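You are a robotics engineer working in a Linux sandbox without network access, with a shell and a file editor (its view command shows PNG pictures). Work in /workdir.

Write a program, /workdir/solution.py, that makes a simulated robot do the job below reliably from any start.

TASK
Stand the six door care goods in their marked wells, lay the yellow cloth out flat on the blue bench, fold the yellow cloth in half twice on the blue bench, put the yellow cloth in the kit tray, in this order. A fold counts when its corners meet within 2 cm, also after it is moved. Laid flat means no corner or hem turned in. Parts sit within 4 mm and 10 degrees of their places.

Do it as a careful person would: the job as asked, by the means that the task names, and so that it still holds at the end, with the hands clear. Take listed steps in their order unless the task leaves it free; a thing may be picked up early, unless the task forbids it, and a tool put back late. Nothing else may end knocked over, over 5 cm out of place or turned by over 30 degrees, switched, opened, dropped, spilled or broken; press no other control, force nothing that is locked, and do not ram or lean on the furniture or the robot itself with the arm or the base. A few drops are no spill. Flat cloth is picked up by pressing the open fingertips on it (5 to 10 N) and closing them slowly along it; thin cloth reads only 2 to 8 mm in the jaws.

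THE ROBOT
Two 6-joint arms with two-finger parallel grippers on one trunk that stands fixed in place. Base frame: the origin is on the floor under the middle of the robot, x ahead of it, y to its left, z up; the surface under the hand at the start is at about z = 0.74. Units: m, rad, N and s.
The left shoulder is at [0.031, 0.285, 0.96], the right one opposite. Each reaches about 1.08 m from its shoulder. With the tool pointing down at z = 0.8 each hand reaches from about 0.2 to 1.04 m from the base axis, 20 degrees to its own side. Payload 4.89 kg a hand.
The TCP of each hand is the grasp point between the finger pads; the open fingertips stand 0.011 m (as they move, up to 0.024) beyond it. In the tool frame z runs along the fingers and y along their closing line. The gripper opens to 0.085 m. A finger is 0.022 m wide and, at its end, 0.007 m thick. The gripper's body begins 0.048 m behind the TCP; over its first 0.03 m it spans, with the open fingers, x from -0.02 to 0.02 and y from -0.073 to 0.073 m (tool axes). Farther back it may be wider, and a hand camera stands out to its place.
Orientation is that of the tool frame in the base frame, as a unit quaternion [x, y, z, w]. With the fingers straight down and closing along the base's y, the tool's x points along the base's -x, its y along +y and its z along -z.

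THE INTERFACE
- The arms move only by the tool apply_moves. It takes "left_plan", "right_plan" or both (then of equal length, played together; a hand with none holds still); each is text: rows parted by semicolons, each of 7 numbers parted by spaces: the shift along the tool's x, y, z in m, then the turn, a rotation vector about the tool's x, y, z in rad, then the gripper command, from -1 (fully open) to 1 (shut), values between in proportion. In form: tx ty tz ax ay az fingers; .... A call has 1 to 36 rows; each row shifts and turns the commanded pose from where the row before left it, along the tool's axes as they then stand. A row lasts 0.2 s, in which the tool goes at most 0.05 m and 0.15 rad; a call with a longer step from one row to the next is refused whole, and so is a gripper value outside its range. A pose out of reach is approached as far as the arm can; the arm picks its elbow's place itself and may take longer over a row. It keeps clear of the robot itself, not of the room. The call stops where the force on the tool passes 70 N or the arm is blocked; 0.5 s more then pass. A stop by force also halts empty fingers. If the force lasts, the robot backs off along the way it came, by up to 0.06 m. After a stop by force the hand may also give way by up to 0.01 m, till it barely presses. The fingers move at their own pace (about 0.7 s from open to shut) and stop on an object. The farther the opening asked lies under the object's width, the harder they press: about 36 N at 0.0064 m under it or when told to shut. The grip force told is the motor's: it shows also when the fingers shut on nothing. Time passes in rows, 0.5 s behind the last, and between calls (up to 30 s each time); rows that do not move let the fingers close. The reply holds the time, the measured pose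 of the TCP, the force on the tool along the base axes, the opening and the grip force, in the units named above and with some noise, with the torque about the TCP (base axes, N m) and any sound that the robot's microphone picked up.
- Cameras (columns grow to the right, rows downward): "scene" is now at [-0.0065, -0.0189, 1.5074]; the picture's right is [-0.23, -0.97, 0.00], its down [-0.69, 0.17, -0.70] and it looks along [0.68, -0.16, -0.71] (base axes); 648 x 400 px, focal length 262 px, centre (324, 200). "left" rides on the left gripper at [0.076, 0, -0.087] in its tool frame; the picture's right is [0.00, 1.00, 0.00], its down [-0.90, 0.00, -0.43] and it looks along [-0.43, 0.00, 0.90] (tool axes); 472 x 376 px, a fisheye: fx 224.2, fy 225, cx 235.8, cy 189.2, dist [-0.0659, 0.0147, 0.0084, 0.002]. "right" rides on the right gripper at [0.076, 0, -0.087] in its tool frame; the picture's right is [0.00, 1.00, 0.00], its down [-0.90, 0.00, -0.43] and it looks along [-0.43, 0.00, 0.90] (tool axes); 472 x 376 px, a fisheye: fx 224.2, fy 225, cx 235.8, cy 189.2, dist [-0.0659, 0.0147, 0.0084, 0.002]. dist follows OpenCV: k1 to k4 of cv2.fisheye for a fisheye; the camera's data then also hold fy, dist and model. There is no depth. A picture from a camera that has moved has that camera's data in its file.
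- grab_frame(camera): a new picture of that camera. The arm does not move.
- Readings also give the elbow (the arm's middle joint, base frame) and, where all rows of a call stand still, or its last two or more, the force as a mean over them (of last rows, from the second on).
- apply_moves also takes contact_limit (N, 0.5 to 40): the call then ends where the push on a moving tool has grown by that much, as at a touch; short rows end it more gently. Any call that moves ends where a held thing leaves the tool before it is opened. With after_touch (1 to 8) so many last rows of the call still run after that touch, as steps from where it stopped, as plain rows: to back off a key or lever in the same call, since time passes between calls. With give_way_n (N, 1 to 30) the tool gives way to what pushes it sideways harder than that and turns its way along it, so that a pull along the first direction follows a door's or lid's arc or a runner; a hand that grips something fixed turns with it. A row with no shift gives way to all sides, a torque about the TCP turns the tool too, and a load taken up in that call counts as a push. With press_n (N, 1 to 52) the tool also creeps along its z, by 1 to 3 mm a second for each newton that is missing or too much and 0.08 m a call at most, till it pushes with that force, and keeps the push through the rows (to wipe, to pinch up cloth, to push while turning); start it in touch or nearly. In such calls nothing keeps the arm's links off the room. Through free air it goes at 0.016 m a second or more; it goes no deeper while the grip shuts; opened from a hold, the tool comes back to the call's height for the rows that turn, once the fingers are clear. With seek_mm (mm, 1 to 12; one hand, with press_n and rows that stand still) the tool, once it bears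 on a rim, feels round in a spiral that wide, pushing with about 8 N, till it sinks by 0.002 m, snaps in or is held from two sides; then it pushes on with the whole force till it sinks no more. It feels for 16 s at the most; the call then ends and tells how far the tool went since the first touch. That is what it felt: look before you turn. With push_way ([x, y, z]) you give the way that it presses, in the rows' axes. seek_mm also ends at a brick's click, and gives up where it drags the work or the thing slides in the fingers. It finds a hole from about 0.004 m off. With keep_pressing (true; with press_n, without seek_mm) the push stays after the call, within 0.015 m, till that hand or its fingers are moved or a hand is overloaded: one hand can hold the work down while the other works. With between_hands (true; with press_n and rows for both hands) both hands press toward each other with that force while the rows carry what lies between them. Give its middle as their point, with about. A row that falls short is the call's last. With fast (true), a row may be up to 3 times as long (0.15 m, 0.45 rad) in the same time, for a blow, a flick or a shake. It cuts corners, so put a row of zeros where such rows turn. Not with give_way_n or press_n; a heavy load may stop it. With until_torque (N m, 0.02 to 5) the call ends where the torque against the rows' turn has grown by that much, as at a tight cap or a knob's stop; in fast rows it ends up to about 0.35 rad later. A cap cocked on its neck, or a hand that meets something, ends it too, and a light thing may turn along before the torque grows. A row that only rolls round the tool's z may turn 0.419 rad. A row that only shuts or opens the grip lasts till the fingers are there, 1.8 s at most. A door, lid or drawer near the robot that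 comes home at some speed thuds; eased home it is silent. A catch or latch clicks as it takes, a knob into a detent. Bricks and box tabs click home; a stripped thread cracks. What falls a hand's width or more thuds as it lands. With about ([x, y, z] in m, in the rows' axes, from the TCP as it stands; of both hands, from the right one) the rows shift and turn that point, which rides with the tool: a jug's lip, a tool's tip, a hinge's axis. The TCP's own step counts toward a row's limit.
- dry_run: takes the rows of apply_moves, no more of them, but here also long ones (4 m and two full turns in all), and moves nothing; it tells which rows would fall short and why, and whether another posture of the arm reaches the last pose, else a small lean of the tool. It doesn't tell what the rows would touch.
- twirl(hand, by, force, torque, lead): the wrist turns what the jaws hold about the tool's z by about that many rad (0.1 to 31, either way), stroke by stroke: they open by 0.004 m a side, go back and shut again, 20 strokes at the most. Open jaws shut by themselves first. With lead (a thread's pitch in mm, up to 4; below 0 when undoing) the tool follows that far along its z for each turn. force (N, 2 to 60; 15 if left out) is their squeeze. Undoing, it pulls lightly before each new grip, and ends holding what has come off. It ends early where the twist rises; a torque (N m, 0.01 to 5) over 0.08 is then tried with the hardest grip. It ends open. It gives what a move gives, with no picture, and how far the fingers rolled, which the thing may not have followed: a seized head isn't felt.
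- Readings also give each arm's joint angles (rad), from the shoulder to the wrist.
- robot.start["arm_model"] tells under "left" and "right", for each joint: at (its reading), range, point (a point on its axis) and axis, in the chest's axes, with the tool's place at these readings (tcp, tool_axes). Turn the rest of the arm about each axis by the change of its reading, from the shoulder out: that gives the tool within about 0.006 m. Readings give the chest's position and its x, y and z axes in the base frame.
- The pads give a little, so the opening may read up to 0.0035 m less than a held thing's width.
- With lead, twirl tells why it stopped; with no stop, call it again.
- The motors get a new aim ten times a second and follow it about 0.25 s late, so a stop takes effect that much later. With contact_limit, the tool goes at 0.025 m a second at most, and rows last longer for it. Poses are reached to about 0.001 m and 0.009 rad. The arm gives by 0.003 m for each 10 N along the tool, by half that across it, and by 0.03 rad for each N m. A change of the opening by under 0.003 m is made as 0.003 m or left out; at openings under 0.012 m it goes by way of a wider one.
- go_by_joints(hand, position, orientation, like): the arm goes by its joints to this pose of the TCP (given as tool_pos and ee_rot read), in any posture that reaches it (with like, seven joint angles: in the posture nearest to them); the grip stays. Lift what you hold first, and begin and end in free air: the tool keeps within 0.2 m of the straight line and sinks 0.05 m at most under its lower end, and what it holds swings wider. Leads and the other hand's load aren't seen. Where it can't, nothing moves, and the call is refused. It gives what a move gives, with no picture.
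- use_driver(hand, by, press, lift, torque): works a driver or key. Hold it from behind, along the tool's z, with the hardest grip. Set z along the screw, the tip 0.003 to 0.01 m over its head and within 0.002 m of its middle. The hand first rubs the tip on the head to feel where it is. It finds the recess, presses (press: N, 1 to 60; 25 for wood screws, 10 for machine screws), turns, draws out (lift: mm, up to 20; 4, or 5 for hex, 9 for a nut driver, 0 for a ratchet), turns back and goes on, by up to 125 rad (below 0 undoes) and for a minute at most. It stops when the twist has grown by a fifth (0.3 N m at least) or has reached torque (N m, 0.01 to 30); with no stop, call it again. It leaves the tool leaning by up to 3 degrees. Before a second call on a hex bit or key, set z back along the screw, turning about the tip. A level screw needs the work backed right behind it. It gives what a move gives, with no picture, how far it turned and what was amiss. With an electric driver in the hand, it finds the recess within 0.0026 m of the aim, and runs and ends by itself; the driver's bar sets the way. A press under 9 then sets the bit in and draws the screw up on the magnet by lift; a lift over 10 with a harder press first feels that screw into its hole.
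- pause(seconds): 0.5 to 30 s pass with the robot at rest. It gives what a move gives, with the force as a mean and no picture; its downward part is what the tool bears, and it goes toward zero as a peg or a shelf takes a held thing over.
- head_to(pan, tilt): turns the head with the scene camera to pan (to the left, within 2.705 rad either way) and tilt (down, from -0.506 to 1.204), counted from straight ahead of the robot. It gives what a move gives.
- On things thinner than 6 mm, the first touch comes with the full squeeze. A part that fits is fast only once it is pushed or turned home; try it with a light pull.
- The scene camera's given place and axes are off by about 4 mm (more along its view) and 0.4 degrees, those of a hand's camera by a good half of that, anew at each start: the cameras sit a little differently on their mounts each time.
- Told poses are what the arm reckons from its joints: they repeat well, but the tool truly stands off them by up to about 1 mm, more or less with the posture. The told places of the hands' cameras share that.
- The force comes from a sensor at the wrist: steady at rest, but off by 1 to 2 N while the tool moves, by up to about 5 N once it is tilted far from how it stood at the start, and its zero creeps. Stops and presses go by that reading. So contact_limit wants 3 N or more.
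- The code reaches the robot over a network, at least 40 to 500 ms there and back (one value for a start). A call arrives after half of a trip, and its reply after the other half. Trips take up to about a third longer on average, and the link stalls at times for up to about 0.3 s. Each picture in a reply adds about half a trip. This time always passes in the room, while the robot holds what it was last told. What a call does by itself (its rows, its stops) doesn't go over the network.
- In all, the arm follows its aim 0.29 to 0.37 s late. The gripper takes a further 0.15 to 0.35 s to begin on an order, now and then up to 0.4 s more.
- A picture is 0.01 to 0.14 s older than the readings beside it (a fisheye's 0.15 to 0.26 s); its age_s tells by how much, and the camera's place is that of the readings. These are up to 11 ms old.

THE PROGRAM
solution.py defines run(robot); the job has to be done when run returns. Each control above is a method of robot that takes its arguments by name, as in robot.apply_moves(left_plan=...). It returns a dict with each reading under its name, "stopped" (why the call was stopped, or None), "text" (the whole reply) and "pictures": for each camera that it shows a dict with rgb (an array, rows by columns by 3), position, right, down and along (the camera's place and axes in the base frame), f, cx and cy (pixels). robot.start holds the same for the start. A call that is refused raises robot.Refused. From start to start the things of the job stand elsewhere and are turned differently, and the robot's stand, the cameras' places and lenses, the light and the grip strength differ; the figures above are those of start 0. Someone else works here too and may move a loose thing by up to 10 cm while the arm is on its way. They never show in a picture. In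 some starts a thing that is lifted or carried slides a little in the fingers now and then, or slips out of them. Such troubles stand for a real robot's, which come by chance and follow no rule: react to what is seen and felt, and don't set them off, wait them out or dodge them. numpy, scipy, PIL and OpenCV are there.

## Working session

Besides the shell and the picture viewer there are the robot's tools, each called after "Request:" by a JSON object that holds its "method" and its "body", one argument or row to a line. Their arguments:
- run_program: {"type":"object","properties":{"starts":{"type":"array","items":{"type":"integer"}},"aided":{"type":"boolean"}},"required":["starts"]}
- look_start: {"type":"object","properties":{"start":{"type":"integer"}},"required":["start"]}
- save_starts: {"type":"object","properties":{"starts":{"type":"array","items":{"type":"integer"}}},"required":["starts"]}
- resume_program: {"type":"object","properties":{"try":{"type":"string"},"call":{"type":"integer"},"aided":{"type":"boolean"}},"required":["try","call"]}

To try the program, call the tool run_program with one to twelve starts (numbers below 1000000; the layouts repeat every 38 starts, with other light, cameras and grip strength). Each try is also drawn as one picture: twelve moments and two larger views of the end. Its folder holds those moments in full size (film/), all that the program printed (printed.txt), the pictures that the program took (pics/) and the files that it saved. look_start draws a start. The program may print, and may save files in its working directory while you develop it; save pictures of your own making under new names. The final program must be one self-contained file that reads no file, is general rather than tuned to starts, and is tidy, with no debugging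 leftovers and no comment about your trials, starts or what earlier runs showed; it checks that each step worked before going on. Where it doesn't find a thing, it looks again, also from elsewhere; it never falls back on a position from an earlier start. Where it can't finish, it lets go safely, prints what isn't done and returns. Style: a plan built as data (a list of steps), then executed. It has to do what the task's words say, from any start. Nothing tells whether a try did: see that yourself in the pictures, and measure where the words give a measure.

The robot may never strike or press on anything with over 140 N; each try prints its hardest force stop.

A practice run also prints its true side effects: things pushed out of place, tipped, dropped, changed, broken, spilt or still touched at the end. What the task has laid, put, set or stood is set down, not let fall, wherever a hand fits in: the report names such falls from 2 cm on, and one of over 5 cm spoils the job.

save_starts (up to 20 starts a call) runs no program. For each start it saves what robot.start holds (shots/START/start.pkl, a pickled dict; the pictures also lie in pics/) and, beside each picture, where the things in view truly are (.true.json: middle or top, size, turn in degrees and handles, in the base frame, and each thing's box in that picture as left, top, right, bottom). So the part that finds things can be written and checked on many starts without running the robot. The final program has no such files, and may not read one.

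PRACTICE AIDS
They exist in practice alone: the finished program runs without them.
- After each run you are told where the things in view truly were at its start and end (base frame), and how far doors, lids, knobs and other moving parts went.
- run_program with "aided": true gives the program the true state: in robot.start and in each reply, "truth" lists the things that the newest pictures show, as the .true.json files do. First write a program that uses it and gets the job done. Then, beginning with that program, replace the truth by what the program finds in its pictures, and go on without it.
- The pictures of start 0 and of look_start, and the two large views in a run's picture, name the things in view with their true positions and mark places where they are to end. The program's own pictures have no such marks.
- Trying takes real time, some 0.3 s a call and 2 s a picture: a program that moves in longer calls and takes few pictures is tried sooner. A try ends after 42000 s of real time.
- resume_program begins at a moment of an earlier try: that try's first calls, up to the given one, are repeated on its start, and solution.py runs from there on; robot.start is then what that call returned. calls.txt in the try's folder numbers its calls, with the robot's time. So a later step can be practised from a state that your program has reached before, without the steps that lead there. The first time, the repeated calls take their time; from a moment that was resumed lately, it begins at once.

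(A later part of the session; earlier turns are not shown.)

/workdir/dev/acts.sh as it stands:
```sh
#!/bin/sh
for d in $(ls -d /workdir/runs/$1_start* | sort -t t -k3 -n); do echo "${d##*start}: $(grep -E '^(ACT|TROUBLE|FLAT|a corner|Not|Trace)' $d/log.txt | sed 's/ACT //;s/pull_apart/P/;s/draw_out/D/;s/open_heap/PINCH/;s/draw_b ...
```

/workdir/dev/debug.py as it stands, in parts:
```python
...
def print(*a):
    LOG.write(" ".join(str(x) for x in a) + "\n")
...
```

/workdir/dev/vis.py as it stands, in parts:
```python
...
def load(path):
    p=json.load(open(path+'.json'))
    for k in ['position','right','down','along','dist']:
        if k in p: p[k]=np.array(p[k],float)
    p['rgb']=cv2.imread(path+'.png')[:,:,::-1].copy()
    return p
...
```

Request:
{"method": "run_program", "body": {
  "starts": [762,764,765,766,768,770,772,773,781,787,794,796],
  "aided": true
}}

```text
start 762: the program ran to its end; ended at 282 s after 139 calls; force stops 0; side effects: none; picture: runs/051_start762/film.png
truly, at the start (base frame, m): white wax stick middle [0.797, 0.241, 0.767], turned -97.0 degrees; beige wax stick middle [0.739, 0.277, 0.767], turned 25.0 degrees; red wax stick middle [0.671, 0.471, 0.767], turned -143.0 degrees; brown wax stick middle [0.745, 0.168, 0.767], turned -6.0 degrees; door oil bottle middle [0.845, 0.196, 0.78], turned -95.0 degrees; green wax tin middle [0.771, 0.426, 0.757], turned 77.0 degrees; yellow cloth middle [0.795, -0.07, 0.755], its own corners [[0.709, -0.049, 0.741], [0.695, -0.118, 0.749], [0.876, -0.065, 0.741], [0.849, 0.037, 0.748]], 32% lying open; blue bench top [0.84, -0.08, 0.74], turned -90.0 degrees; kit tray top [0.762, -0.33, 0.746], turned -90.0 degrees; care kit leaflet middle [0.99, 0.298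, 0.873], turned -89.0 degrees; kit tray middle [0.795, -0.33, 0.755], turned -90.0 degrees
truly, at the end (base frame, m): white wax stick middle [0.797, 0.241, 0.767], turned -97.0 degrees; beige wax stick middle [0.739, 0.277, 0.767], turned 25.0 degrees; red wax stick middle [0.671, 0.471, 0.767], turned -143.0 degrees; brown wax stick middle [0.745, 0.168, 0.767], turned -6.0 degrees; door oil bottle middle [0.845, 0.196, 0.78], turned -95.0 degrees; green wax tin middle [0.771, 0.426, 0.757], turned 77.0 degrees; yellow cloth middle [0.669, -0.096, 0.741], its own corners [[0.598, 0.049, 0.741], [0.599, -0.242, 0.742], [0.597, -0.245, 0.741], [0.6, 0.05, 0.741]], 50% lying open; blue bench top [0.84, -0.08, 0.74], turned -90.0 degrees; kit tray top [0.762, -0.43, 0.746], turned -90.0 degrees; care kit leaflet middle [0.99, 0.298, 0.873], turned -89.0 degrees

start 764: the program ran to its end; ended at 251 s after 146 calls; force stops 0; side effects: none; picture: runs/051_start764/film.png
truly, at the start (base frame, m): white wax stick middle [0.82, 0.347, 0.767], turned -83.0 degrees; beige wax stick middle [0.751, 0.383, 0.767], turned -8.0 degrees; red wax stick middle [0.736, 0.305, 0.767], turned -149.0 degrees; brown wax stick middle [0.804, 0.265, 0.767], turned -114.0 degrees; door oil bottle middle [0.752, 0.456, 0.78], turned 20.0 degrees; green wax tin middle [0.677, 0.27, 0.757], turned 14.0 degrees; yellow cloth middle [0.811, -0.033, 0.755], its own corners [[0.724, 0.029, 0.741], [0.707, -0.053, 0.749], [0.887, -0.078, 0.741], [0.89, 0.059, 0.741]], 36% lying open; blue bench top [0.84, -0.08, 0.74], turned -90.0 degrees; kit tray top [0.762, -0.33, 0.746], turned -90.0 degrees; kit tray middle [0.795, -0.33, 0.755], turned -90.0 degrees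; care kit leaflet middle [0.954, 0.301, 0.873], turned -91.0 degrees
truly, at the end (base frame, m): white wax stick middle [0.82, 0.347, 0.767], turned -83.0 degrees; beige wax stick middle [0.751, 0.383, 0.767], turned -8.0 degrees; red wax stick middle [0.736, 0.305, 0.767], turned -149.0 degrees; brown wax stick middle [0.804, 0.265, 0.767], turned -114.0 degrees; door oil bottle middle [0.752, 0.456, 0.78], turned 20.0 degrees; green wax tin middle [0.677, 0.27, 0.757], turned 14.0 degrees; yellow cloth middle [0.668, -0.091, 0.741], its own corners [[0.597, 0.057, 0.741], [0.595, -0.238, 0.745], [0.597, -0.239, 0.741], [0.602, 0.056, 0.741]], 51% lying open; blue bench top [0.84, -0.08, 0.74], turned -90.0 degrees; kit tray top [0.761, -0.43, 0.746], turned -90.0 degrees; care kit leaflet middle [0.954, 0.301, 0.873], turned -91.0 degrees

start 765: the program ran to its end; ended at 253 s after 139 calls; force stops 0; side effects: none; picture: runs/051_start765/film.png
truly, at the start (base frame, m): white wax stick middle [0.793, 0.209, 0.767], turned -104.0 degrees; beige wax stick middle [0.789, 0.348, 0.767], turned -106.0 degrees; red wax stick middle [0.678, 0.265, 0.767], turned 48.0 degrees; brown wax stick middle [0.823, 0.45, 0.767], turned -98.0 degrees; door oil bottle middle [0.838, 0.254, 0.78], turned 2.0 degrees; green wax tin middle [0.717, 0.356, 0.757], turned -126.0 degrees; yellow cloth middle [0.799, -0.073, 0.757], its own corners [[0.697, -0.037, 0.741], [0.706, -0.121, 0.749], [0.876, -0.061, 0.741], [0.825, 0.031, 0.741]], 30% lying open; blue bench top [0.84, -0.08, 0.74], turned -90.0 degrees; kit tray top [0.762, -0.33, 0.746], turned -90.0 degrees; kit tray middle [0.795, -0.33, 0.755], turned -90.0 degrees
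truly, at the end (base frame, m): white wax stick middle [0.793, 0.209, 0.767], turned -104.0 degrees; beige wax stick middle [0.789, 0.348, 0.767], turned -106.0 degrees; red wax stick middle [0.678, 0.265, 0.767], turned 48.0 degrees; brown wax stick middle [0.823, 0.45, 0.767], turned -98.0 degrees; door oil bottle middle [0.838, 0.254, 0.78], turned 2.0 degrees; green wax tin middle [0.717, 0.356, 0.757], turned -126.0 degrees; yellow cloth middle [0.669, -0.091, 0.741], its own corners [[0.597, 0.056, 0.741], [0.598, -0.238, 0.742], [0.598, -0.241, 0.741], [0.602, 0.056, 0.741]], 52% lying open; blue bench top [0.84, -0.08, 0.74], turned -90.0 degrees; kit tray top [0.762, -0.43, 0.746], turned -90.0 degrees; care kit leaflet middle [0.986, 0.307, 0.873], turned -88.0 degrees

start 766: the program ran to its end; ended at 297 s after 174 calls; force stops 0; side effects: none; picture: runs/051_start766/film.png
truly, at the start (base frame, m): white wax stick middle [0.641, 0.253, 0.767], turned -125.0 degrees; beige wax stick middle [0.845, 0.302, 0.767], turned 173.0 degrees; red wax stick middle [0.698, 0.157, 0.767], turned -52.0 degrees; brown wax stick middle [0.732, 0.301, 0.767], turned 48.0 degrees; door oil bottle middle [0.84, 0.136, 0.78], turned -47.0 degrees; green wax tin middle [0.806, 0.383, 0.757], turned -6.0 degrees; yellow cloth middle [0.776, -0.054, 0.757], its own corners [[0.72, 0.011, 0.741], [0.675, -0.03, 0.755], [0.845, -0.099, 0.741], [0.847, 0.01, 0.741]], 30% lying open; blue bench top [0.84, -0.08, 0.74], turned -90.0 degrees; kit tray top [0.762, -0.33, 0.746], turned -90.0 degrees; kit tray middle [0.795, -0.33, 0.755], turned -90.0 degrees; care kit leaflet middle [0.987, 0.295, 0.873], turned -89.0 degrees
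truly, at the end (base frame, m): white wax stick middle [0.641, 0.253, 0.767], turned -125.0 degrees; beige wax stick middle [0.845, 0.302, 0.767], turned 173.0 degrees; red wax stick middle [0.698, 0.157, 0.767], turned -52.0 degrees; brown wax stick middle [0.732, 0.301, 0.767], turned 48.0 degrees; door oil bottle middle [0.84, 0.136, 0.78], turned -47.0 degrees; green wax tin middle [0.806, 0.383, 0.757], turned -6.0 degrees; yellow cloth middle [0.668, -0.098, 0.741], its own corners [[0.595, 0.048, 0.741], [0.596, -0.244, 0.745], [0.596, -0.246, 0.741], [0.601, 0.049, 0.741]], 49% lying open; blue bench top [0.84, -0.08, 0.74], turned -90.0 degrees; kit tray top [0.762, -0.43, 0.746], turned -90.0 degrees; care kit leaflet middle [0.987, 0.295, 0.873], turned -89.0 degrees

start 768: the program ran to its end; ended at 277 s after 139 calls; force stops 0; side effects: none; picture: runs/051_start768/film.png
truly, at the start (base frame, m): white wax stick middle [0.833, 0.463, 0.767], turned 29.0 degrees; beige wax stick middle [0.702, 0.338, 0.767], turned -78.0 degrees; red wax stick middle [0.672, 0.29, 0.767], turned 105.0 degrees; brown wax stick middle [0.823, 0.19, 0.767], turned 12.0 degrees; door oil bottle middle [0.8, 0.385, 0.78], turned -54.0 degrees; green wax tin middle [0.725, 0.162, 0.757], turned -67.0 degrees; yellow cloth middle [0.854, -0.085, 0.758], its own corners [[0.762, -0.021, 0.748], [0.752, -0.104, 0.745], [0.945, -0.11, 0.741], [0.87, -0.009, 0.745]], 30% lying open; blue bench top [0.84, -0.08, 0.74], turned -90.0 degrees; kit tray top [0.762, -0.33, 0.746], turned -90.0 degrees; care kit leaflet middle [0.985, 0.296, 0.873], turned -92.0 degrees
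truly, at the end (base frame, m): white wax stick middle [0.833, 0.463, 0.767], turned 29.0 degrees; beige wax stick middle [0.702, 0.338, 0.767], turned -78.0 degrees; red wax stick middle [0.672, 0.29, 0.767], turned 105.0 degrees; brown wax stick middle [0.823, 0.19, 0.767], turned 12.0 degrees; door oil bottle middle [0.8, 0.385, 0.78], turned -54.0 degrees; green wax tin middle [0.725, 0.162, 0.757], turned -67.0 degrees; yellow cloth middle [0.669, -0.096, 0.741], its own corners [[0.599, 0.054, 0.742], [0.597, -0.243, 0.742], [0.597, -0.245, 0.741], [0.602, 0.051, 0.741]], 52% lying open; blue bench top [0.84, -0.08, 0.74], turned -90.0 degrees; kit tray top [0.762, -0.429, 0.746], turned -90.0 degrees; care kit leaflet middle [0.985, 0.296, 0.873], turned -92.0 degrees

start 770: the program ran to its end; ended at 230 s after 139 calls; force stops 0; side effects: none; picture: runs/051_start770/film.png
truly, at the start (base frame, m): white wax stick middle [0.806, 0.315, 0.767], turned 145.0 degrees; beige wax stick middle [0.769, 0.24, 0.767], turned -91.0 degrees; red wax stick middle [0.794, 0.16, 0.767], turned -28.0 degrees; brown wax stick middle [0.762, 0.352, 0.767], turned 165.0 degrees; door oil bottle middle [0.703, 0.177, 0.78], turned -31.0 degrees; green wax tin middle [0.731, 0.41, 0.757], turned 13.0 degrees; yellow cloth middle [0.808, -0.048, 0.755], its own corners [[0.723, 0.003, 0.741], [0.705, -0.078, 0.751], [0.885, -0.07, 0.741], [0.923, 0.024, 0.741]], 31% lying open; blue bench top [0.84, -0.08, 0.74], turned -90.0 degrees; kit tray top [0.762, -0.33, 0.746], turned -90.0 degrees; kit tray middle [0.795, -0.33, 0.755], turned -90.0 degrees
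truly, at the end (base frame, m): white wax stick middle [0.806, 0.315, 0.767], turned 145.0 degrees; beige wax stick middle [0.769, 0.24, 0.767], turned -91.0 degrees; red wax stick middle [0.794, 0.16, 0.767], turned -28.0 degrees; brown wax stick middle [0.762, 0.352, 0.767], turned 165.0 degrees; door oil bottle middle [0.703, 0.177, 0.78], turned -31.0 degrees; green wax tin middle [0.731, 0.41, 0.757], turned 13.0 degrees; yellow cloth middle [0.67, -0.093, 0.741], its own corners [[0.599, 0.055, 0.741], [0.597, -0.241, 0.742], [0.597, -0.241, 0.741], [0.603, 0.055, 0.741]], 53% lying open; blue bench top [0.84, -0.08, 0.74], turned -90.0 degrees; kit tray top [0.762, -0.43, 0.746], turned -90.0 degrees; care kit leaflet middle [0.987, 0.3, 0.873], turned -90.0 degrees

start 772: the program ran to its end; ended at 219 s after 139 calls; force stops 0; side effects: none; picture: runs/051_start772/film.png
truly, at the start (base frame, m): white wax stick middle [0.758, 0.427, 0.767], turned -10.0 degrees; beige wax stick middle [0.708, 0.171, 0.767], turned 99.0 degrees; red wax stick middle [0.846, 0.144, 0.767], turned -57.0 degrees; brown wax stick middle [0.829, 0.437, 0.767], turned -154.0 degrees; door oil bottle middle [0.848, 0.195, 0.78], turned -13.0 degrees; green wax tin middle [0.711, 0.279, 0.757], turned -48.0 degrees; yellow cloth middle [0.838, -0.074, 0.755], its own corners [[0.781, -0.032, 0.741], [0.746, -0.087, 0.75], [0.926, -0.108, 0.741], [0.862, 0.012, 0.741]], 27% lying open; blue bench top [0.84, -0.08, 0.74], turned -90.0 degrees; kit tray top [0.762, -0.33, 0.746], turned -90.0 degrees; kit tray middle [0.795, -0.33, 0.755], turned -90.0 degrees; care kit leaflet middle [0.987, 0.3, 0.873], turned -90.0 degrees
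truly, at the end (base frame, m): white wax stick middle [0.758, 0.427, 0.767], turned -10.0 degrees; beige wax stick middle [0.708, 0.171, 0.767], turned 99.0 degrees; red wax stick middle [0.846, 0.144, 0.767], turned -57.0 degrees; brown wax stick middle [0.829, 0.437, 0.767], turned -154.0 degrees; door oil bottle middle [0.848, 0.195, 0.78], turned -13.0 degrees; green wax tin middle [0.711, 0.279, 0.757], turned -48.0 degrees; yellow cloth middle [0.668, -0.095, 0.741], its own corners [[0.598, 0.05, 0.741], [0.598, -0.242, 0.742], [0.596, -0.243, 0.741], [0.601, 0.052, 0.741]], 52% lying open; blue bench top [0.84, -0.08, 0.74], turned -90.0 degrees; kit tray top [0.762, -0.43, 0.746], turned -90.0 degrees; care kit leaflet middle [0.987, 0.3, 0.873], turned -90.0 degrees

start 773: the program ran to its end; ended at 235 s after 139 calls; force stops 0; side effects: none; picture: runs/051_start773/film.png
truly, at the start (base frame, m): white wax stick middle [0.761, 0.402, 0.767], turned 139.0 degrees; beige wax stick middle [0.81, 0.428, 0.767], turned 87.0 degrees; red wax stick middle [0.682, 0.432, 0.767], turned 37.0 degrees; brown wax stick middle [0.777, 0.187, 0.767], turned -73.0 degrees; door oil bottle middle [0.68, 0.171, 0.78], turned -125.0 degrees; green wax tin middle [0.81, 0.283, 0.757], turned -81.0 degrees; yellow cloth middle [0.832, -0.074, 0.758], its own corners [[0.752, -0.033, 0.741], [0.743, -0.12, 0.75], [0.918, -0.076, 0.741], [0.824, -0.001, 0.741]], 26% lying open; blue bench top [0.84, -0.08, 0.74], turned -90.0 degrees; kit tray top [0.762, -0.33, 0.746], turned -90.0 degrees; kit tray middle [0.795, -0.33, 0.755], turned -90.0 degrees; care kit leaflet middle [0.988, 0.305, 0.873], turned -89.0 degrees
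truly, at the end (base frame, m): white wax stick middle [0.761, 0.402, 0.767], turned 139.0 degrees; beige wax stick middle [0.81, 0.428, 0.767], turned 87.0 degrees; red wax stick middle [0.682, 0.432, 0.767], turned 37.0 degrees; brown wax stick middle [0.777, 0.187, 0.767], turned -73.0 degrees; door oil bottle middle [0.68, 0.171, 0.78], turned -125.0 degrees; green wax tin middle [0.81, 0.283, 0.757], turned -81.0 degrees; yellow cloth middle [0.669, -0.091, 0.741], its own corners [[0.597, 0.057, 0.741], [0.597, -0.238, 0.741], [0.598, -0.24, 0.741], [0.602, 0.055, 0.741]], 52% lying open; blue bench top [0.84, -0.08, 0.74], turned -90.0 degrees; kit tray top [0.76, -0.429, 0.746], turned -90.0 degrees; care kit leaflet middle [0.988, 0.305, 0.873], turned -89.0 degrees

start 781: the program ran to its end; ended at 266 s after 139 calls; force stops 0; side effects: none; picture: runs/051_start781/film.png
truly, at the start (base frame, m): white wax stick middle [0.797, 0.252, 0.767], turned -62.0 degrees; beige wax stick middle [0.763, 0.301, 0.767], turned 130.0 degrees; red wax stick middle [0.709, 0.142, 0.767], turned 124.0 degrees; brown wax stick middle [0.818, 0.4, 0.767], turned -175.0 degrees; door oil bottle middle [0.663, 0.226, 0.78], turned 128.0 degrees; green wax tin middle [0.833, 0.324, 0.757], turned 124.0 degrees; yellow cloth middle [0.898, -0.076, 0.756], its own corners [[0.82, 0.005, 0.741], [0.789, -0.06, 0.75], [0.973, -0.118, 0.741], [0.972, -0.004, 0.747]], 32% lying open; blue bench top [0.84, -0.08, 0.74], turned -90.0 degrees; kit tray top [0.762, -0.33, 0.746], turned -90.0 degrees; care kit leaflet middle [0.991, 0.288, 0.873], turned -91.0 degrees; kit tray middle [0.795, -0.33, 0.755], turned -90.0 degrees
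truly, at the end (base frame, m): white wax stick middle [0.797, 0.252, 0.767], turned -62.0 degrees; beige wax stick middle [0.763, 0.301, 0.767], turned 130.0 degrees; red wax stick middle [0.709, 0.142, 0.767], turned 124.0 degrees; brown wax stick middle [0.818, 0.4, 0.767], turned -175.0 degrees; door oil bottle middle [0.663, 0.226, 0.78], turned 128.0 degrees; green wax tin middle [0.833, 0.324, 0.757], turned 124.0 degrees; yellow cloth middle [0.67, -0.095, 0.741], its own corners [[0.597, 0.053, 0.742], [0.598, -0.241, 0.741], [0.599, -0.243, 0.741], [0.603, 0.052, 0.741]], 53% lying open; blue bench top [0.84, -0.08, 0.74], turned -90.0 degrees; kit tray top [0.761, -0.431, 0.746], turned -90.0 degrees; care kit leaflet middle [0.991, 0.288, 0.873], turned -91.0 degrees

start 787: the program ran to its end; ended at 306 s after 142 calls; force stops 0; side effects: none; picture: runs/051_start787/film.png
truly, at the start (base frame, m): white wax stick middle [0.811, 0.25, 0.767], turned -149.0 degrees; beige wax stick middle [0.669, 0.294, 0.767], turned -56.0 degrees; red wax stick middle [0.661, 0.146, 0.767], turned -128.0 degrees; brown wax stick middle [0.736, 0.448, 0.767], turned -40.0 degrees; door oil bottle middle [0.822, 0.178, 0.78], turned 3.0 degrees; green wax tin middle [0.727, 0.149, 0.757], turned -30.0 degrees; yellow cloth middle [0.847, -0.071, 0.757], its own corners [[0.784, 0.017, 0.741], [0.748, -0.043, 0.748], [0.925, -0.131, 0.742], [0.91, -0.011, 0.741]], 30% lying open; blue bench top [0.84, -0.08, 0.74], turned -90.0 degrees; kit tray top [0.762, -0.33, 0.746], turned -90.0 degrees; kit tray middle [0.795, -0.33, 0.755], turned -90.0 degrees; care kit leaflet middle [0.985, 0.299, 0.873], turned -91.0 degrees
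truly, at the end (base frame, m): white wax stick middle [0.811, 0.25, 0.767], turned -149.0 degrees; beige wax stick middle [0.669, 0.294, 0.767], turned -56.0 degrees; red wax stick middle [0.661, 0.146, 0.767], turned -128.0 degrees; brown wax stick middle [0.736, 0.448, 0.767], turned -40.0 degrees; door oil bottle middle [0.822, 0.178, 0.78], turned 3.0 degrees; green wax tin middle [0.727, 0.149, 0.757], turned -30.0 degrees; yellow cloth middle [0.671, -0.068, 0.742], its own corners [[0.604, 0.077, 0.741], [0.589, -0.204, 0.741], [0.611, -0.226, 0.741], [0.602, 0.071, 0.741]], 52% lying open; blue bench top [0.84, -0.08, 0.74], turned -90.0 degrees; kit tray top [0.76, -0.43, 0.746], turned -90.0 degrees; care kit leaflet middle [0.985, 0.299, 0.873], turned -91.0 degrees

start 794: the program ran to its end; ended at 235 s after 139 calls; force stops 0; side effects: none; picture: runs/051_start794/film.png
truly, at the start (base frame, m): white wax stick middle [0.85, 0.197, 0.767], turned -69.0 degrees; beige wax stick middle [0.775, 0.277, 0.767], turned -51.0 degrees; red wax stick middle [0.781, 0.346, 0.767], turned 54.0 degrees; brown wax stick middle [0.834, 0.407, 0.767], turned -148.0 degrees; door oil bottle middle [0.793, 0.48, 0.78], turned -118.0 degrees; green wax tin middle [0.7, 0.231, 0.757], turned 163.0 degrees; yellow cloth middle [0.838, -0.032, 0.758], its own corners [[0.741, 0.013, 0.746], [0.749, -0.064, 0.756], [0.927, -0.053, 0.741], [0.854, 0.054, 0.741]], 27% lying open; blue bench top [0.84, -0.08, 0.74], turned -90.0 degrees; kit tray top [0.762, -0.33, 0.746], turned -90.0 degrees; kit tray middle [0.795, -0.33, 0.755], turned -90.0 degrees
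truly, at the end (base frame, m): white wax stick middle [0.85, 0.197, 0.767], turned -69.0 degrees; beige wax stick middle [0.775, 0.277, 0.767], turned -51.0 degrees; red wax stick middle [0.781, 0.346, 0.767], turned 54.0 degrees; brown wax stick middle [0.834, 0.407, 0.767], turned -148.0 degrees; door oil bottle middle [0.793, 0.48, 0.78], turned -118.0 degrees; green wax tin middle [0.7, 0.231, 0.757], turned 163.0 degrees; yellow cloth middle [0.668, -0.093, 0.741], its own corners [[0.601, 0.055, 0.741], [0.597, -0.24, 0.741], [0.597, -0.243, 0.741], [0.599, 0.053, 0.741]], 50% lying open; blue bench top [0.84, -0.08, 0.74], turned -90.0 degrees; kit tray top [0.762, -0.43, 0.746], turned -90.0 degrees; care kit leaflet middle [0.987, 0.3, 0.873], turned -90.0 degrees

start 796: the program ran to its end; ended at 236 s after 139 calls; force stops 0; side effects: none; picture: runs/051_start796/film.png
truly, at the start (base frame, m): white wax stick middle [0.725, 0.39, 0.767], turned 84.0 degrees; beige wax stick middle [0.661, 0.415, 0.767], turned -130.0 degrees; red wax stick middle [0.844, 0.344, 0.767], turned -139.0 degrees; brown wax stick middle [0.7, 0.229, 0.767], turned -139.0 degrees; door oil bottle middle [0.786, 0.442, 0.78], turned 154.0 degrees; green wax tin middle [0.768, 0.329, 0.757], turned -34.0 degrees; yellow cloth middle [0.875, -0.027, 0.755], its own corners [[0.805, 0.032, 0.741], [0.779, -0.057, 0.75], [0.972, -0.076, 0.741], [0.909, 0.049, 0.742]], 29% lying open; blue bench top [0.84, -0.08, 0.74], turned -90.0 degrees; kit tray top [0.762, -0.33, 0.746], turned -90.0 degrees
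truly, at the end (base frame, m): white wax stick middle [0.725, 0.39, 0.767], turned 84.0 degrees; beige wax stick middle [0.661, 0.415, 0.767], turned -130.0 degrees; red wax stick middle [0.844, 0.344, 0.767], turned -139.0 degrees; brown wax stick middle [0.7, 0.229, 0.767], turned -139.0 degrees; door oil bottle middle [0.786, 0.442, 0.78], turned 154.0 degrees; green wax tin middle [0.768, 0.329, 0.757], turned -34.0 degrees; yellow cloth middle [0.67, -0.092, 0.741], its own corners [[0.601, 0.055, 0.741], [0.6, -0.241, 0.743], [0.6, -0.241, 0.741], [0.602, 0.055, 0.741]], 53% lying open; blue bench top [0.84, -0.08, 0.74], turned -90.0 degrees; kit tray top [0.76, -0.43, 0.746], turned -90.0 degrees; care kit leaflet middle [0.987, 0.3, 0.873], turned -90.0 degrees
```

```bash
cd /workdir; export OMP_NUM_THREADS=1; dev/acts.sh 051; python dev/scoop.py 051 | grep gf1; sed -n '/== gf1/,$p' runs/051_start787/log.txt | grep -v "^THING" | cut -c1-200
```

```text
762: P|D|D|
764: P|D|D|
765: P|D|D|
766: P|D|D|D|
768: P|D|D|
770: P|D|D|
772: P|D|D|
773: P|D|D|
781: P|D|D|
787: P|D|D|
794: P|D|D|
796: P|D|D|
051 762 gf1 L bench z  1 diag  -1 | drag x -13 z   1 | jaws x 13 y 11 z -6 w 16 | gap 2
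051 762 gf1 R bench z  4 diag  -2 | drag x -14 z   4 | jaws x 12 y 14 z -6 w 16 | gap 4
051 764 gf1 L bench z  5 diag   2 | drag x -16 z   5 | jaws x  7 y 14 z -3 w 17 | gap 5
051 764 gf1 R bench z 11 diag  -2 | drag x -15 z  11 | jaws x 10 y 15 z -4 w 17 | gap 5
051 765 gf1 L bench z  6 diag  -2 | drag x -12 z   6 | jaws x  8 y 15 z -4 w 16 | gap 5
051 765 gf1 R bench z  6 diag  -2 | drag x -18 z   6 | jaws x 10 y 12 z -4 w 16 | gap 3
051 766 gf1 L bench z  8 diag   3 | drag x -16 z   8 | jaws x 10 y 10 z -5 w 17 | gap 6
051 766 gf1 R bench z 14 diag  -3 | drag x -12 z  14 | jaws x 13 y 18 z -6 w 17 | gap 4
051 768 gf1 L bench z 12 diag   3 | drag x -16 z  12 | jaws x 10 y 14 z -4 w 16 | gap 4
051 768 gf1 R bench z  9 diag  -2 | drag x -14 z   9 | jaws x 11 y 18 z -5 w 16 | gap 2
051 770 gf1 L bench z  5 diag  -2 | drag x -10 z   5 | jaws x 10 y 13 z -3 w 16 | gap 4
051 770 gf1 R bench z  4 diag   1 | drag x -17 z   4 | jaws x 11 y 17 z -5 w 16 | gap 1
051 772 gf1 L bench z  9 diag  -2 | drag x -14 z   9 | jaws x 12 y  9 z -6 w 15 | gap 4
051 772 gf1 R bench z  5 diag  -3 | drag x -13 z   5 | jaws x 14 y 18 z -6 w 15 | gap 2
051 773 gf1 L bench z  2 diag   3 | drag x -18 z   2 | jaws x 10 y 16 z -5 w 16 | gap 5
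051 773 gf1 R bench z  3 diag  -2 | drag x -18 z   3 | jaws x 10 y 14 z -4 w 16 | gap 2
051 781 gf1 L bench z  7 diag   4 | drag x -17 z   7 | jaws x  9 y 15 z -4 w 16 | gap 6
051 781 gf1 R bench z  6 diag  -2 | drag x -16 z   6 | jaws x 11 y 16 z -5 w 16 | gap 2
051 787 gf1 L bench z  0 diag  -6 | drag x  -3 z   0 | jaws x 23 y 26 z-20 w 16 | gap 6
051 787 gf1 R bench z  6 diag  -3 | drag x -17 z   6 | jaws x -2 y-10 z  0 w 16 | gap 31
051 794 gf1 L bench z  1 diag -10 | drag x   1 z   1 | jaws x 15 y 15 z -7 w 16 | gap 3
051 794 gf1 R bench z  5 diag  -1 | drag x -16 z   5 | jaws x 10 y 14 z -5 w 16 | gap 3
051 796 gf1 L bench z  4 diag  -6 | drag x  -4 z   4 | jaws x  9 y 15 z -5 w 14 | gap 1
051 796 gf1 R bench z  7 diag  -0 | drag x -15 z   7 | jaws x 11 y 16 z -6 w 14 | gap 2
== gf1
  t=219.1 l [0.6351 0.0437 0.7946] e0.6 w=0.0000 g=23.0 F=[0.1, -0.3, 0.5] r [ 0.6321 -0.2118  0.794 ] e0.4 w=0.0000 g=23.2 F=[1.1, -0.1, 0.2]   (3s)
  t=220.9 l [0.6354 0.0434 0.7662] e0.6 w=0.0000 g=23.1 F=[0.3, -0.1, 0.2] r [ 0.6321 -0.2125  0.7666] e0.8 w=0.0000 g=23.0 F=[0.4, 0.2, 0.3]   (3s)
  t=222.7 l [0.6355 0.0433 0.7646] e1.6 w=0.0000 g=24.0 F=[-1.2, 0.5, 6.9] r [ 0.6324 -0.2125  0.7653] e1.3 w=0.0000 g=22.6 F=[-0.3, -0.7, 4.1] {'press_n': 4, 'push_way': [0.0, 0.003, 1.0]}  (7s)
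  t=224.5 l [0.6043 0.044  0.7649] e0.8 w=0.0000 g=23.4 F=[1.0, 0.1, 3.4] r [ 0.605  -0.2124  0.7654] e1.0 w=0.0000 g=23.9 F=[2.1, -0.2, 3.8] {'press_n': 4, 'push_way': [0.0, 0.003, 1.0]}  (9s)
  t=226.3 l [0.604  0.0438 0.8122] e1.8 w=0.0000 g=23.1 F=[0.1, -0.4, -0.1] r [ 0.6032 -0.2123  0.8119] e2.3 w=0.0000 g=24.1 F=[0.9, 0.3, -0.3]   (6s)
CLOTH gdrag [[0.583, 0.064, 0.725], [0.573, -0.229, 0.732], [0.868, -0.235, 0.741], [0.865, 0.061, 0.741]] 0.746 0.98
  t=232.2 l [0.5388 0.0333 0.7406] e0.6 w=0.0600 g=0.0 F=[-0.8, -1.1, 1.4] r [ 0.5379 -0.2016  0.7406] e0.7 w=0.0600 g=0.0 F=[-1.2, 0.6, -1.1]   (3s)
  t=234.2 l [0.5834 0.0329 0.7408] e0.1 w=0.0600 g=0.0 F=[-1.3, -0.6, 0.9] r [ 0.5843 -0.2007  0.7414] e1.2 w=0.0600 g=0.0 F=[-1.8, 0.5, -1.8]   (2s)
  t=236.8 l [0.5799 0.0329 0.7787] e0.1 w=0.0600 g=0.1 F=[-0.6, -1.3, 0.6] r [ 0.5793 -0.2015  0.7787] e0.7 w=0.0600 g=0.1 F=[-1.2, 0.7, -1.9]   (5s)
CLOTH gup [[0.587, 0.061, 0.741], [0.573, -0.228, 0.747], [0.868, -0.235, 0.741], [0.865, 0.061, 0.741]] 0.758 0.99
CLOTH gup [[0.587, 0.061, 0.741], [0.573, -0.228, 0.747], [0.868, -0.235, 0.741], [0.865, 0.061, 0.741]] 0.758 0.99
  t=244.6 l [0.5654 0.0331 0.7604] e0.4 w=0.0137 g=0.1 F=[-0.4, -1.3, 1.5] r [ 0.5652 -0.2005  0.7597] e0.7 w=0.0139 g=0.0 F=[-1.0, 0.8, -1.2]   (11s)
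  t=251.2 l [0.5654 0.033  0.7604] e0.1 w=0.0065 g=0.8 F=[-0.6, -1.2, 1.8] r [ 0.5653 -0.2006  0.7597] e0.1 w=0.0060 g=0.0 F=[-1.0, 0.9, -1.3]   (28s)
  t=253.4 l [0.565  0.0464 0.7603] e0.5 w=0.0065 g=0.1 F=[-0.6, -1.2, 1.5] r [ 0.5653 -0.215   0.7607] e0.6 w=0.0060 g=0.1 F=[-1.2, 1.2, -1.6]   (11s)
  t=255.6 l [0.565  0.0462 0.7602] e0.2 w=0.0016 g=24.5 F=[-0.7, -1.0, 1.1] r [ 0.5651 -0.2148  0.7606] e0.3 w=0.0016 g=26.5 F=[-1.4, 1.1, -1.8]   (10s)
BITE 0.011859412086189224 0.5868594120861892
CLOTH gbit [[0.588, 0.072, 0.74], [0.563, -0.205, 0.761], [0.855, -0.232, 0.741], [0.864, 0.064, 0.741]] 0.761 0.97
  t=261.2 l [0.6995 0.0416 1.0941] e0.8 w=0.0016 g=25.0 F=[-0.3, 0.0, 0.1] r [ 0.7015 -0.2228  1.0935] e2.4 w=0.0016 g=26.6 F=[0.8, 0.1, 0.0]   (16s)
  t=266.0 l [0.8035 0.041  0.8187] e0.6 w=0.0016 g=24.9 F=[-0.3, 0.0, 0.2] r [ 0.8039 -0.2207  0.8182] e0.9 w=0.0016 g=26.1 F=[0.1, 0.0, 0.2]   (24s)
  t=268.2 l [0.8693 0.0413 0.8134] e0.7 w=0.0016 g=24.9 F=[-0.3, 0.1, 0.6] r [ 0.8685 -0.2207  0.8148] e1.1 w=0.0016 g=26.7 F=[0.3, 0.2, 0.2]   (10s)
CLOTH gfar [[0.86, 0.067, 0.785], [0.868, -0.211, 0.817], [0.611, -0.227, 0.741], [0.61, 0.069, 0.741]] 0.817 0.92
CLOTH gfar [[0.86, 0.067, 0.785], [0.868, -0.211, 0.817], [0.611, -0.227, 0.741], [0.61, 0.069, 0.741]] 0.817 0.92
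  t=277.3 l [0.633  0.0397 0.813 ] e1.7 w=0.0016 g=25.0 F=[-0.1, -1.3, 1.6] r [ 0.6331 -0.2208  0.8124] e0.5 w=0.0016 g=26.3 F=[-1.1, 0.1, -0.7]   (19s)
CLOTH gf1 [[0.654, 0.064, 0.789], [0.63, -0.21, 0.813], [0.61, -0.227, 0.741], [0.61, 0.069, 0.741]] 0.813 0.53
BELOW [0.608 0.066] due [0.604 0.056]
CLOTH gf1 [[0.654, 0.064, 0.789], [0.63, -0.21, 0.813], [0.61, -0.227, 0.741], [0.61, 0.069, 0.741]] 0.813 0.53
BELOW [ 0.611 -0.225] due [ 0.604 -0.236]
  t=284.6 l [0.596  0.0517 0.7713] e0.8 w=0.0016 g=24.4 F=[-0.3, -1.0, 1.1] r [ 0.5985 -0.2096  0.7715] e1.2 w=0.0016 g=26.4 F=[-1.3, 0.4, -1.4]   (13s)
  t=286.9 l [0.596  0.0517 0.7713] e0.0 w=0.0115 g=0.0 F=[-0.4, -0.9, 1.2] r [ 0.5986 -0.2097  0.7716] e0.2 w=0.0115 g=0.0 F=[-1.1, 0.4, -1.2]   (9s)
  t=288.9 l [0.5516 0.0506 0.7945] e1.0 w=0.0115 g=0.1 F=[-0.6, -1.1, 0.8] r [ 0.5543 -0.2104  0.7941] e0.5 w=0.0115 g=0.1 F=[-0.8, 0.7, -1.8]   (5s)
  t=291.4 l [0.5517 0.0507 0.7945] e0.1 w=0.0396 g=0.0 F=[-0.8, -1.4, 0.9] r [ 0.5544 -0.2105  0.7941] e0.1 w=0.0404 g=0.1 F=[-0.9, 0.5, -2.1]   (2s)
  t=293.2 l [0.5514 0.0507 0.8446] e0.3 w=0.0396 g=0.0 F=[-0.6, -0.8, 1.0] r [ 0.5537 -0.2106  0.8443] e0.7 w=0.0404 g=0.2 F=[-1.1, 0.6, -2.1]   (1s)
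  t=296.2 l [0.5998 0.0504 0.942 ] e0.7 w=0.0396 g=0.1 F=[0.0, 0.0, 0.3] r [ 0.5997 -0.2302  0.9414] e0.4 w=0.0404 g=0.0 F=[0.3, 0.0, -0.2]   (2s)
== fold1
  t=298.6 l [0.5998 0.1795 0.9592] e1.0 w=0.0496 g=0.0 F=[0.3, -0.1, -0.1] r [ 0.6601 -0.09    1.0301] e0.1 w=0.0852 g=0.0 F=[0.4, 0.0, -0.3]   (2s)
CLOTH fold1 [[0.604, 0.077, 0.741], [0.589, -0.204, 0.741], [0.611, -0.226, 0.741], [0.602, 0.071, 0.741]] 0.755 0.52
OUTLINE area 0.52 len [0.1426 0.2946 0.1506 0.3079] blunt [0.0028 0.0038 0.0005 0.0196] waves [0.0039 0.0019 0.0195 0.003 ] corners [[0.605, 0.083], [0.747, 0.079], [0.742, -0.216], [0.592, -0.225]]
fold the cloth in half: the cloth lies loose, not wide
== fold
  t=302.8 l [0.5994 0.1801 0.9604] e0.7 w=0.0496 g=0.0 F=[0.0, 0.3, 0.5] r [ 0.7004 -0.0902  1.0298] e0.5 w=0.0852 g=0.0 F=[0.4, 0.0, -0.1]   (1s)
CLOTH fold [[0.604, 0.077, 0.741], [0.589, -0.204, 0.741], [0.611, -0.226, 0.741], [0.602, 0.071, 0.741]] 0.755 0.52
OUTLINE area 0.523 len [0.143  0.298  0.1502 0.3062] blunt [0.0025 0.0041 0.0003 0.0194] waves [0.0053 0.0017 0.0177 0.0028] corners [[0.604, 0.082], [0.747, 0.081], [0.742, -0.217], [0.592, -0.224]]
STEP True loose
END t 302.8
```

```bash
cd /workdir; export OMP_NUM_THREADS=1; cat > dev/scoop2.py <<'E'
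import sys,glob,re,numpy as np
# scoop2.py RUN... : every scoop: near corners after the drag (x from the edge, z), in the jaws (behind tip, outboard)
for run in sys.argv[1:]:
  for d in sorted(glob.glob(f'/workdir/runs/{run}_start*'),key=lambda d:int(d.split('start')[-1])):
    L=open(d+'/log.txt').read().split('\n'); out=[]; D=None; stage=None; last=None; top=0
    for i,l in enumerate(L):
        if l.startswith('== '): stage=l[3:]
        if l.startswith('  t=') and ' r [' in l and ' l [' in l: last=l
        m=re.match(r'CLOTH (\S+) (\[\[.*\]\]) (\S+) (\S+)',l)
        if not m: continue
        K=np.array(eval(m[2]))*1000
        if m[1]=='gdrag': D=K
        elif m[1]=='gbit' and (stage[:2] in('g','g0','g1','g2','g3','g4','g5') or stage=='gf1'):
            w=re.findall(r'\[([^\]]*)\] e\S+ w=(\S+)',last); s=f'{stage:3} top{top:3.0f}'
            for side,sy in((0,1),(1,-1)):
                k=np.argmax(-D[:,0]+sy*D[:,1]); tcp=np.array(w[side][0].split(),float)*1000
                s+=f" {'LR'[side]}({D[k,0]-590:3.0f},{D[k,2]-741:3.0f})>({K[k,0]-tcp[0]:3.0f},{sy*(K[k,1]-tcp[1]):3.0f},w{float(w[side][1])*1e4:2.0f})"
            out.append(s)
        elif D is None or m[1] not in('gup','gfar'): top=float(m[3])*1000-741
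    print(run,d.split('start')[-1],' | '.join(out))
E
python dev/scoop2.py 051 047
```

```text
051 762 g   top 25 L( -4,-31)>( 23,  6,w19) R( -3, -8)>( 36, 17,w19) | g   top 19 L(-17, -3)>( 13, 16,w16) R(-13, -8)>( 13, 16,w16) | gf1 top  4 L(-12, -9)>( 13, 11,w16) R(-15, -8)>( 12, 14,w16)
051 764 g   top 26 L(  1,-37)>( 29, 28,w20) R(-24,-28)>(  6, 25,w17) | g   top 22 L(-19, -7)>( 10, 17,w17) R(-13, -8)>( 13, 16,w17) | gf1 top  5 L(-10,-16)>(  7, 14,w17) R(-18, -5)>( 10, 15,w17)
051 765 g   top 38 L( -1,-11)>( 39, 20,w16) R( -7, -8)>( 33, 28,w20) | g   top  7 L(-14,  1)>( 15, 15,w16) R(-17, -8)>( 11, 15,w16) | gf1 top  4 L(-10,-16)>(  8, 15,w16) R(-16,-10)>( 10, 12,w16)
051 766 g   top 36 L( -9,-62)>( 28, 33,w17) R(-16,-20)>( 13, 32,w 0) | g   top 21 L(  6,-91)>( 24, 17,w20) R(-16,-41)>(  2, 12,w17) | g   top 25 L(-19, -5)>( 10, 16,w17) R(-17, -8)>( 11, 18,w17) | gf1 top  7 L(-18, -6)>( 10, 10,w17) R(-17, -4)>( 13, 18,w17)
051 768 g   top 27 L(  7,-37)>( 19, 21,w16) R( -8,-16)>( 28, 38,w21) | g   top 18 L(-17, -7)>( 12, 14,w16) R(-15, -8)>( 13, 19,w16) | gf1 top  6 L(-15,-12)>( 10, 14,w16) R(-12,-10)>( 11, 18,w16)
051 770 g   top 34 L(  7,  1)>( 44, 22,w16) R( -9,  4)>( 30, 25,w16) | g   top  6 L(-11, -1)>( 18, 17,w16) R(-14, -7)>( 14, 14,w16) | gf1 top  4 L( -8,-16)>( 10, 13,w16) R(-14,-11)>( 11, 17,w16)
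051 772 g   top 40 L(  4,-54)>( 23,  8,w21) R(-11,-41)>( 25, 32,w21) | g   top 13 L(-18, -6)>( 11, 15,w15) R(-13, -8)>( 13, 18,w15) | gf1 top  4 L(-13,-11)>( 12,  9,w15) R(-15, -5)>( 14, 18,w15)
051 773 g   top 35 L( 11,-51)>( 22, 48,w16) R(  8,-50)>( 24, 19,w20) | g   top 15 L(-18, -4)>( 11, 17,w16) R(-16, -8)>( 10, 16,w16) | gf1 top  3 L(-16, -9)>( 10, 16,w16) R(-15,-10)>( 10, 14,w16)
051 781 g   top 32 L(-19,-15)>(  5, 15,w16) R( -7, -2)>( 28, 31,w16) | g   top 11 L(-16, -3)>( 13, 15,w16) R(-14, -8)>( 13, 17,w16) | gf1 top  4 L(-14,-11)>(  9, 15,w16) R(-16, -9)>( 11, 16,w16)
051 787 g   top 33 L( -2, -3)>( 31, 21,w19) R(-17,-10)>( 23, 37,w16) | g   top 17 L(-16, -3)>( 13, 16,w16) R(-13, -6)>( 13, 16,w16) | gf1 top  4 L( -7,-16)>( 23, 26,w16) R(-17, -9)>( -2,-10,w16)
051 794 g   top 39 L( -2,-12)>( 16, 26,w20) R(-18,  4)>( 34, 22,w16) | g   top 11 L(-13, -3)>( 15, 14,w16) R(-14, -7)>( 13, 15,w16) | gf1 top  5 L( -3,-14)>( 15, 15,w16) R(-14,-10)>( 10, 14,w16)
051 796 g   top 37 L( -8, -6)>( 29, 17,w14) R(-18,  1)>( 23, 28,w22) | g   top 18 L(-19,-10)>(  8, 13,w14) R(-12, -8)>( 13, 13,w14) | gf1 top  6 L( -8,-15)>(  9, 15,w14) R(-16, -6)>( 11, 16,w14)
047 2 g1  top 24 L(  4,  2)>( 32, 10,w19) R( -4,  2)>( 40, 26,w19) | g2  top  6 L(-18, -4)>( 12, 15,w15) R(-15, -8)>( 12, 16,w15)
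047 4 g1  top 25 L( -8,-25)>(  1, 31,w15) R(-11,  0)>( 38, 20,w15) | g2  top 10 L(-18, -5)>( 12, 17,w15) R(-13, -5)>( 15, 14,w15)
047 5 g1  top 39 L(  2,  0)>( 28, 12,w 0) R( -6,  2)>( 34, 21,w15) | g2  top 34 L( -2,-11)>( 13, 38,w77) R(  1,  0)>( 40,-15,w 0) | g3  top 32 L( -5,-41)>( 30, 14,w19) R(  4,  2)>( 46, 26,w19) | g4  top 15 L(-17,  0)>( 12, 13,w15) R(-19,-11)>(  6, 15,w15)
047 6 g1  top 36 L( -1, -5)>( 31, -4,w23) R(-18,  4)>( 11,  4,w13) | g2  top 24 L(-12, -3)>( 17, 16,w17) R(-17, -7)>( 11, 15,w17)
047 8 g1  top 26 L(  6,-36)>( 18, 17,w22) R( -7, -1)>( 25, 30,w 7) | g4  top 25 L( 18,  0)>( 37, 84,w14) R( -9,-91)>( 33,-11,w14) | g5  top 36 L( -1,-26)>( 23, 10,w22) R(-18,-12)>(  4, 21,w14)
047 10 g1  top 31 L( -1, -1)>( 28,  9,w15) R( -7,  4)>( 33, 29,w15) | g2  top 13 L(-17, -4)>( 12, 15,w15) R(-15, -9)>( 10, 14,w15)
047 13 g1  top 38 L( -1, -3)>( 25, 10,w19) R( -6,  3)>( 34, 30,w16) | g2  top 13 L(-18, -7)>( 10, 16,w16) R(-13, -8)>( 13, 16,w16)
047 21 g1  top 27 L(-19, 13)>(  8, 21,w16) R( 10,  0)>( 41, 32,w 0) | g2  top 23 L(-25,  2)>(  7, 16,w16) R( -3, -1)>( 28, 28,w20) | g3  top  5 L(-20,-13)>(  7, 16,w16) R(-17,-10)>(  9, 16,w16)
047 23 g1  top 29 L(  5,-38)>( 30, 14,w20) R( -3, -1)>( 14, 37,w15) | g2  top 29 L(-14, -4)>( 14, 16,w15) R(-15, -8)>( 12, 17,w15)
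047 26 g1  top 36 L(-16,-17)>(  2, 22,w15) R(  5,  0)>( 38, 19,w20) | g2  top 10 L(-19, -5)>( 10, 15,w15) R(-14, -8)>( 14, 16,w15) | g3  top  4 L( -8,-12)>( 13, 13,w15) R(-13, -4)>( 16, 18,w15)
047 28 g1  top 36 L(-16,-28)>(  0, 10,w15) R( -5, -1)>( 40, 16,w15) | g2  top  7 L(-19, -8)>(  9, 16,w15) R(-14, -8)>( 13, 14,w15)
047 29 g1  top 39 L( -2,-12)>( 23, 15,w19) R( -6,  4)>( 27, 22,w15) | g2  top 14 L( -7, -1)>( 22, 16,w 9) R(-15, -7)>( 14, 16,w15)
```

```bash
cd /workdir; export OMP_NUM_THREADS=1; python - <<'E'
import pickle,glob,cv2,numpy as np
rows=[]
for tag in ('gup','gfar'):
  for side in ('left','right'):
    row=[]
    for s in (787,794,796,772,768):
        f=glob.glob(f'/workdir/runs/051_start{s}/d0*_{tag}_{side}.pkl')[0]
        im=pickle.load(open(f,'rb'))['rgb'][...,:3][...,::-1][130:320,116:356]
        im=cv2.resize(im,None,fx=1.35,fy=1.35,interpolation=cv2.INTER_CUBIC); cv2.putText(im,f'{s} {tag} {side}',(3,14),0,.5,(0,0,255),1); row.append(im)
    rows.append(np.hstack(row))
cv2.imwrite('pics/m.png',np.vstack(rows))
E
```

```text
(no output)
```

View /workdir/pics/m.png

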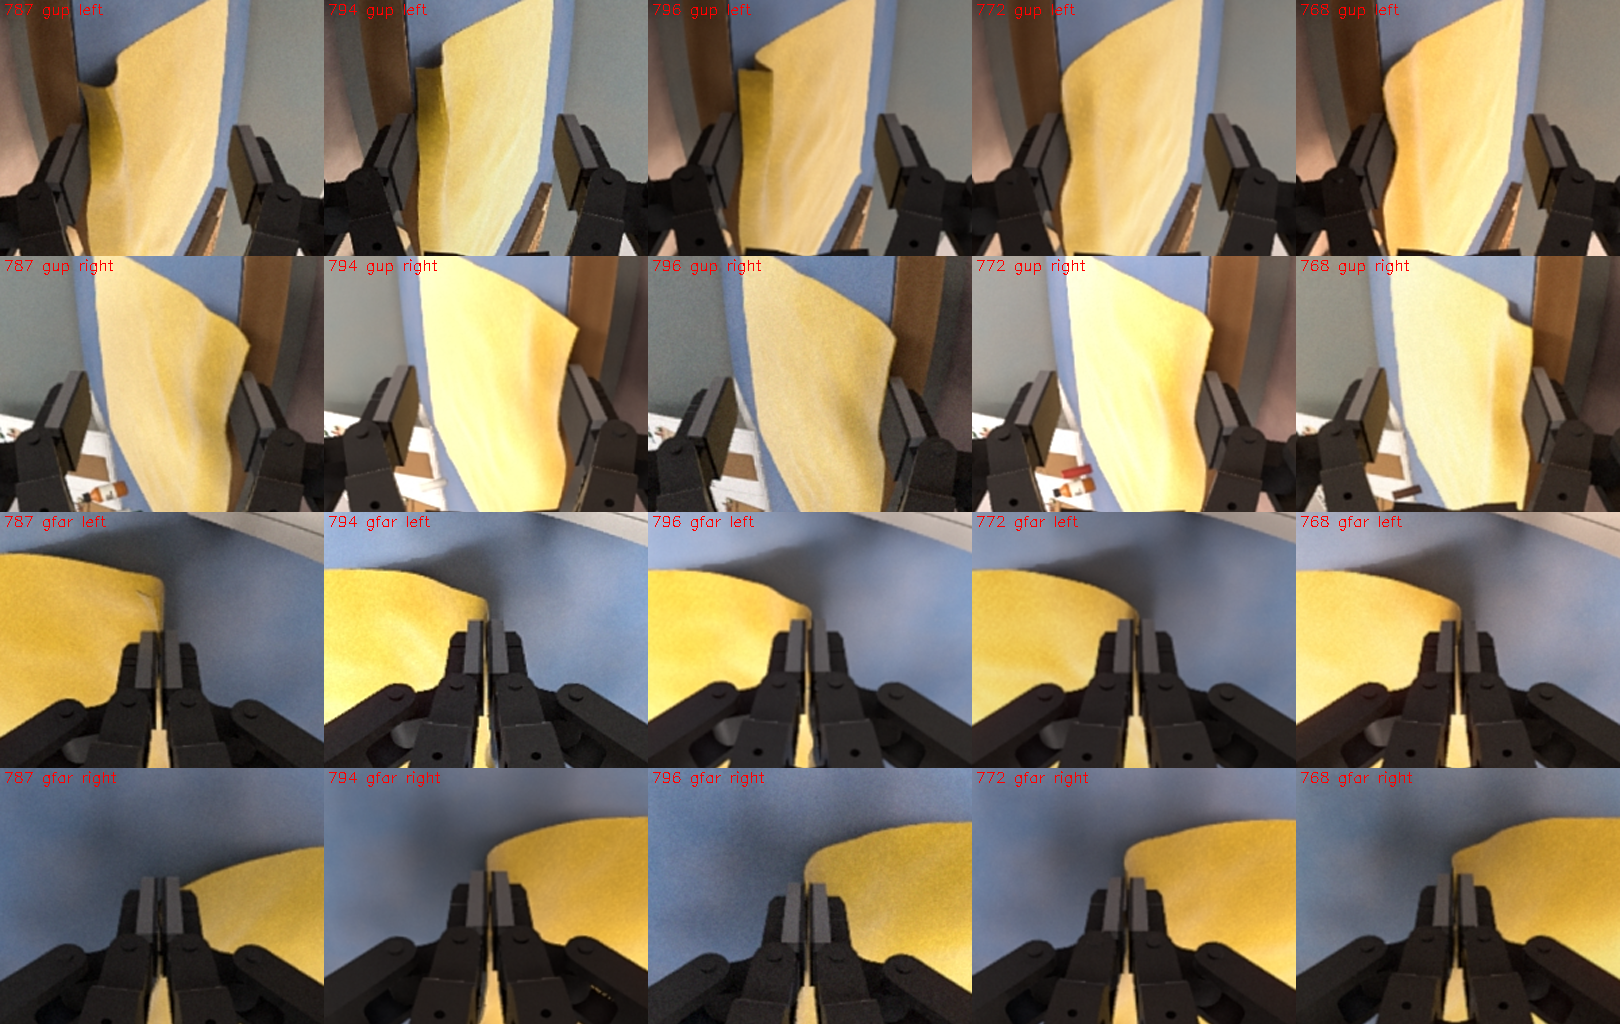

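```bash
cd /workdir; export OMP_NUM_THREADS=1; cat dev/seq.py | head -20; python dev/seq.py 049 141 8 | tail -3
```

```text
# seq.py RUN START per [from to]: top views of all survey pictures of an unaided run -> pics/m.png
import sys,glob,json,numpy as np,cv2
sys.path.insert(0,'/workdir'); import solution as S
run,s,per=sys.argv[1],sys.argv[2],int(sys.argv[3]); lo,hi=map(int,sys.argv[4:6]) if len(sys.argv)>4 else (0,9999); ims=[]
for f in sorted(glob.glob(f'/workdir/runs/{run}_start{s}/pics/*_right.json'),key=lambda f:int(f.split('/')[-1].split('_')[0])):
    p=json.load(open(f)); z=p['position'][2]; n=int(f.split('/')[-1].split('_')[0])
    if not lo<=n<=hi or abs(p['right'][0]+1)>.02 or not (abs(z-1.117)<.006 or abs(z-1.027)<.004 or abs(z-1.067)<.004): continue
    p['rgb']=cv2.imread(f[:-4]+'png')[...,::-1]; v=S.View(p)
    try: o=S.Outline(v,.742,least=.08)
    except S.Trouble: continue
    im=np.clip(v.sample(S.grid(.55,.97,-.30,.12,.742,.00175)),0,255).astype(np.uint8)[::-1,::-1,::-1][:240,:240].copy()
    kind='heap' if o.is_heap() else 'side' if o.has_side_turned_in() else 'draw'
    cv2.putText(im,f'{n} {o.shape(1.5)} {o.area:.2f} {kind}',(3,13),0,.45,(255,255,255),1); ims.append(im)
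while len(ims)%per: ims.append(0*ims[0])
cv2.imwrite('/workdir/pics/m.png',np.vstack([np.hstack(ims[i:i+per]) for i in range(0,len(ims),per)]))
```

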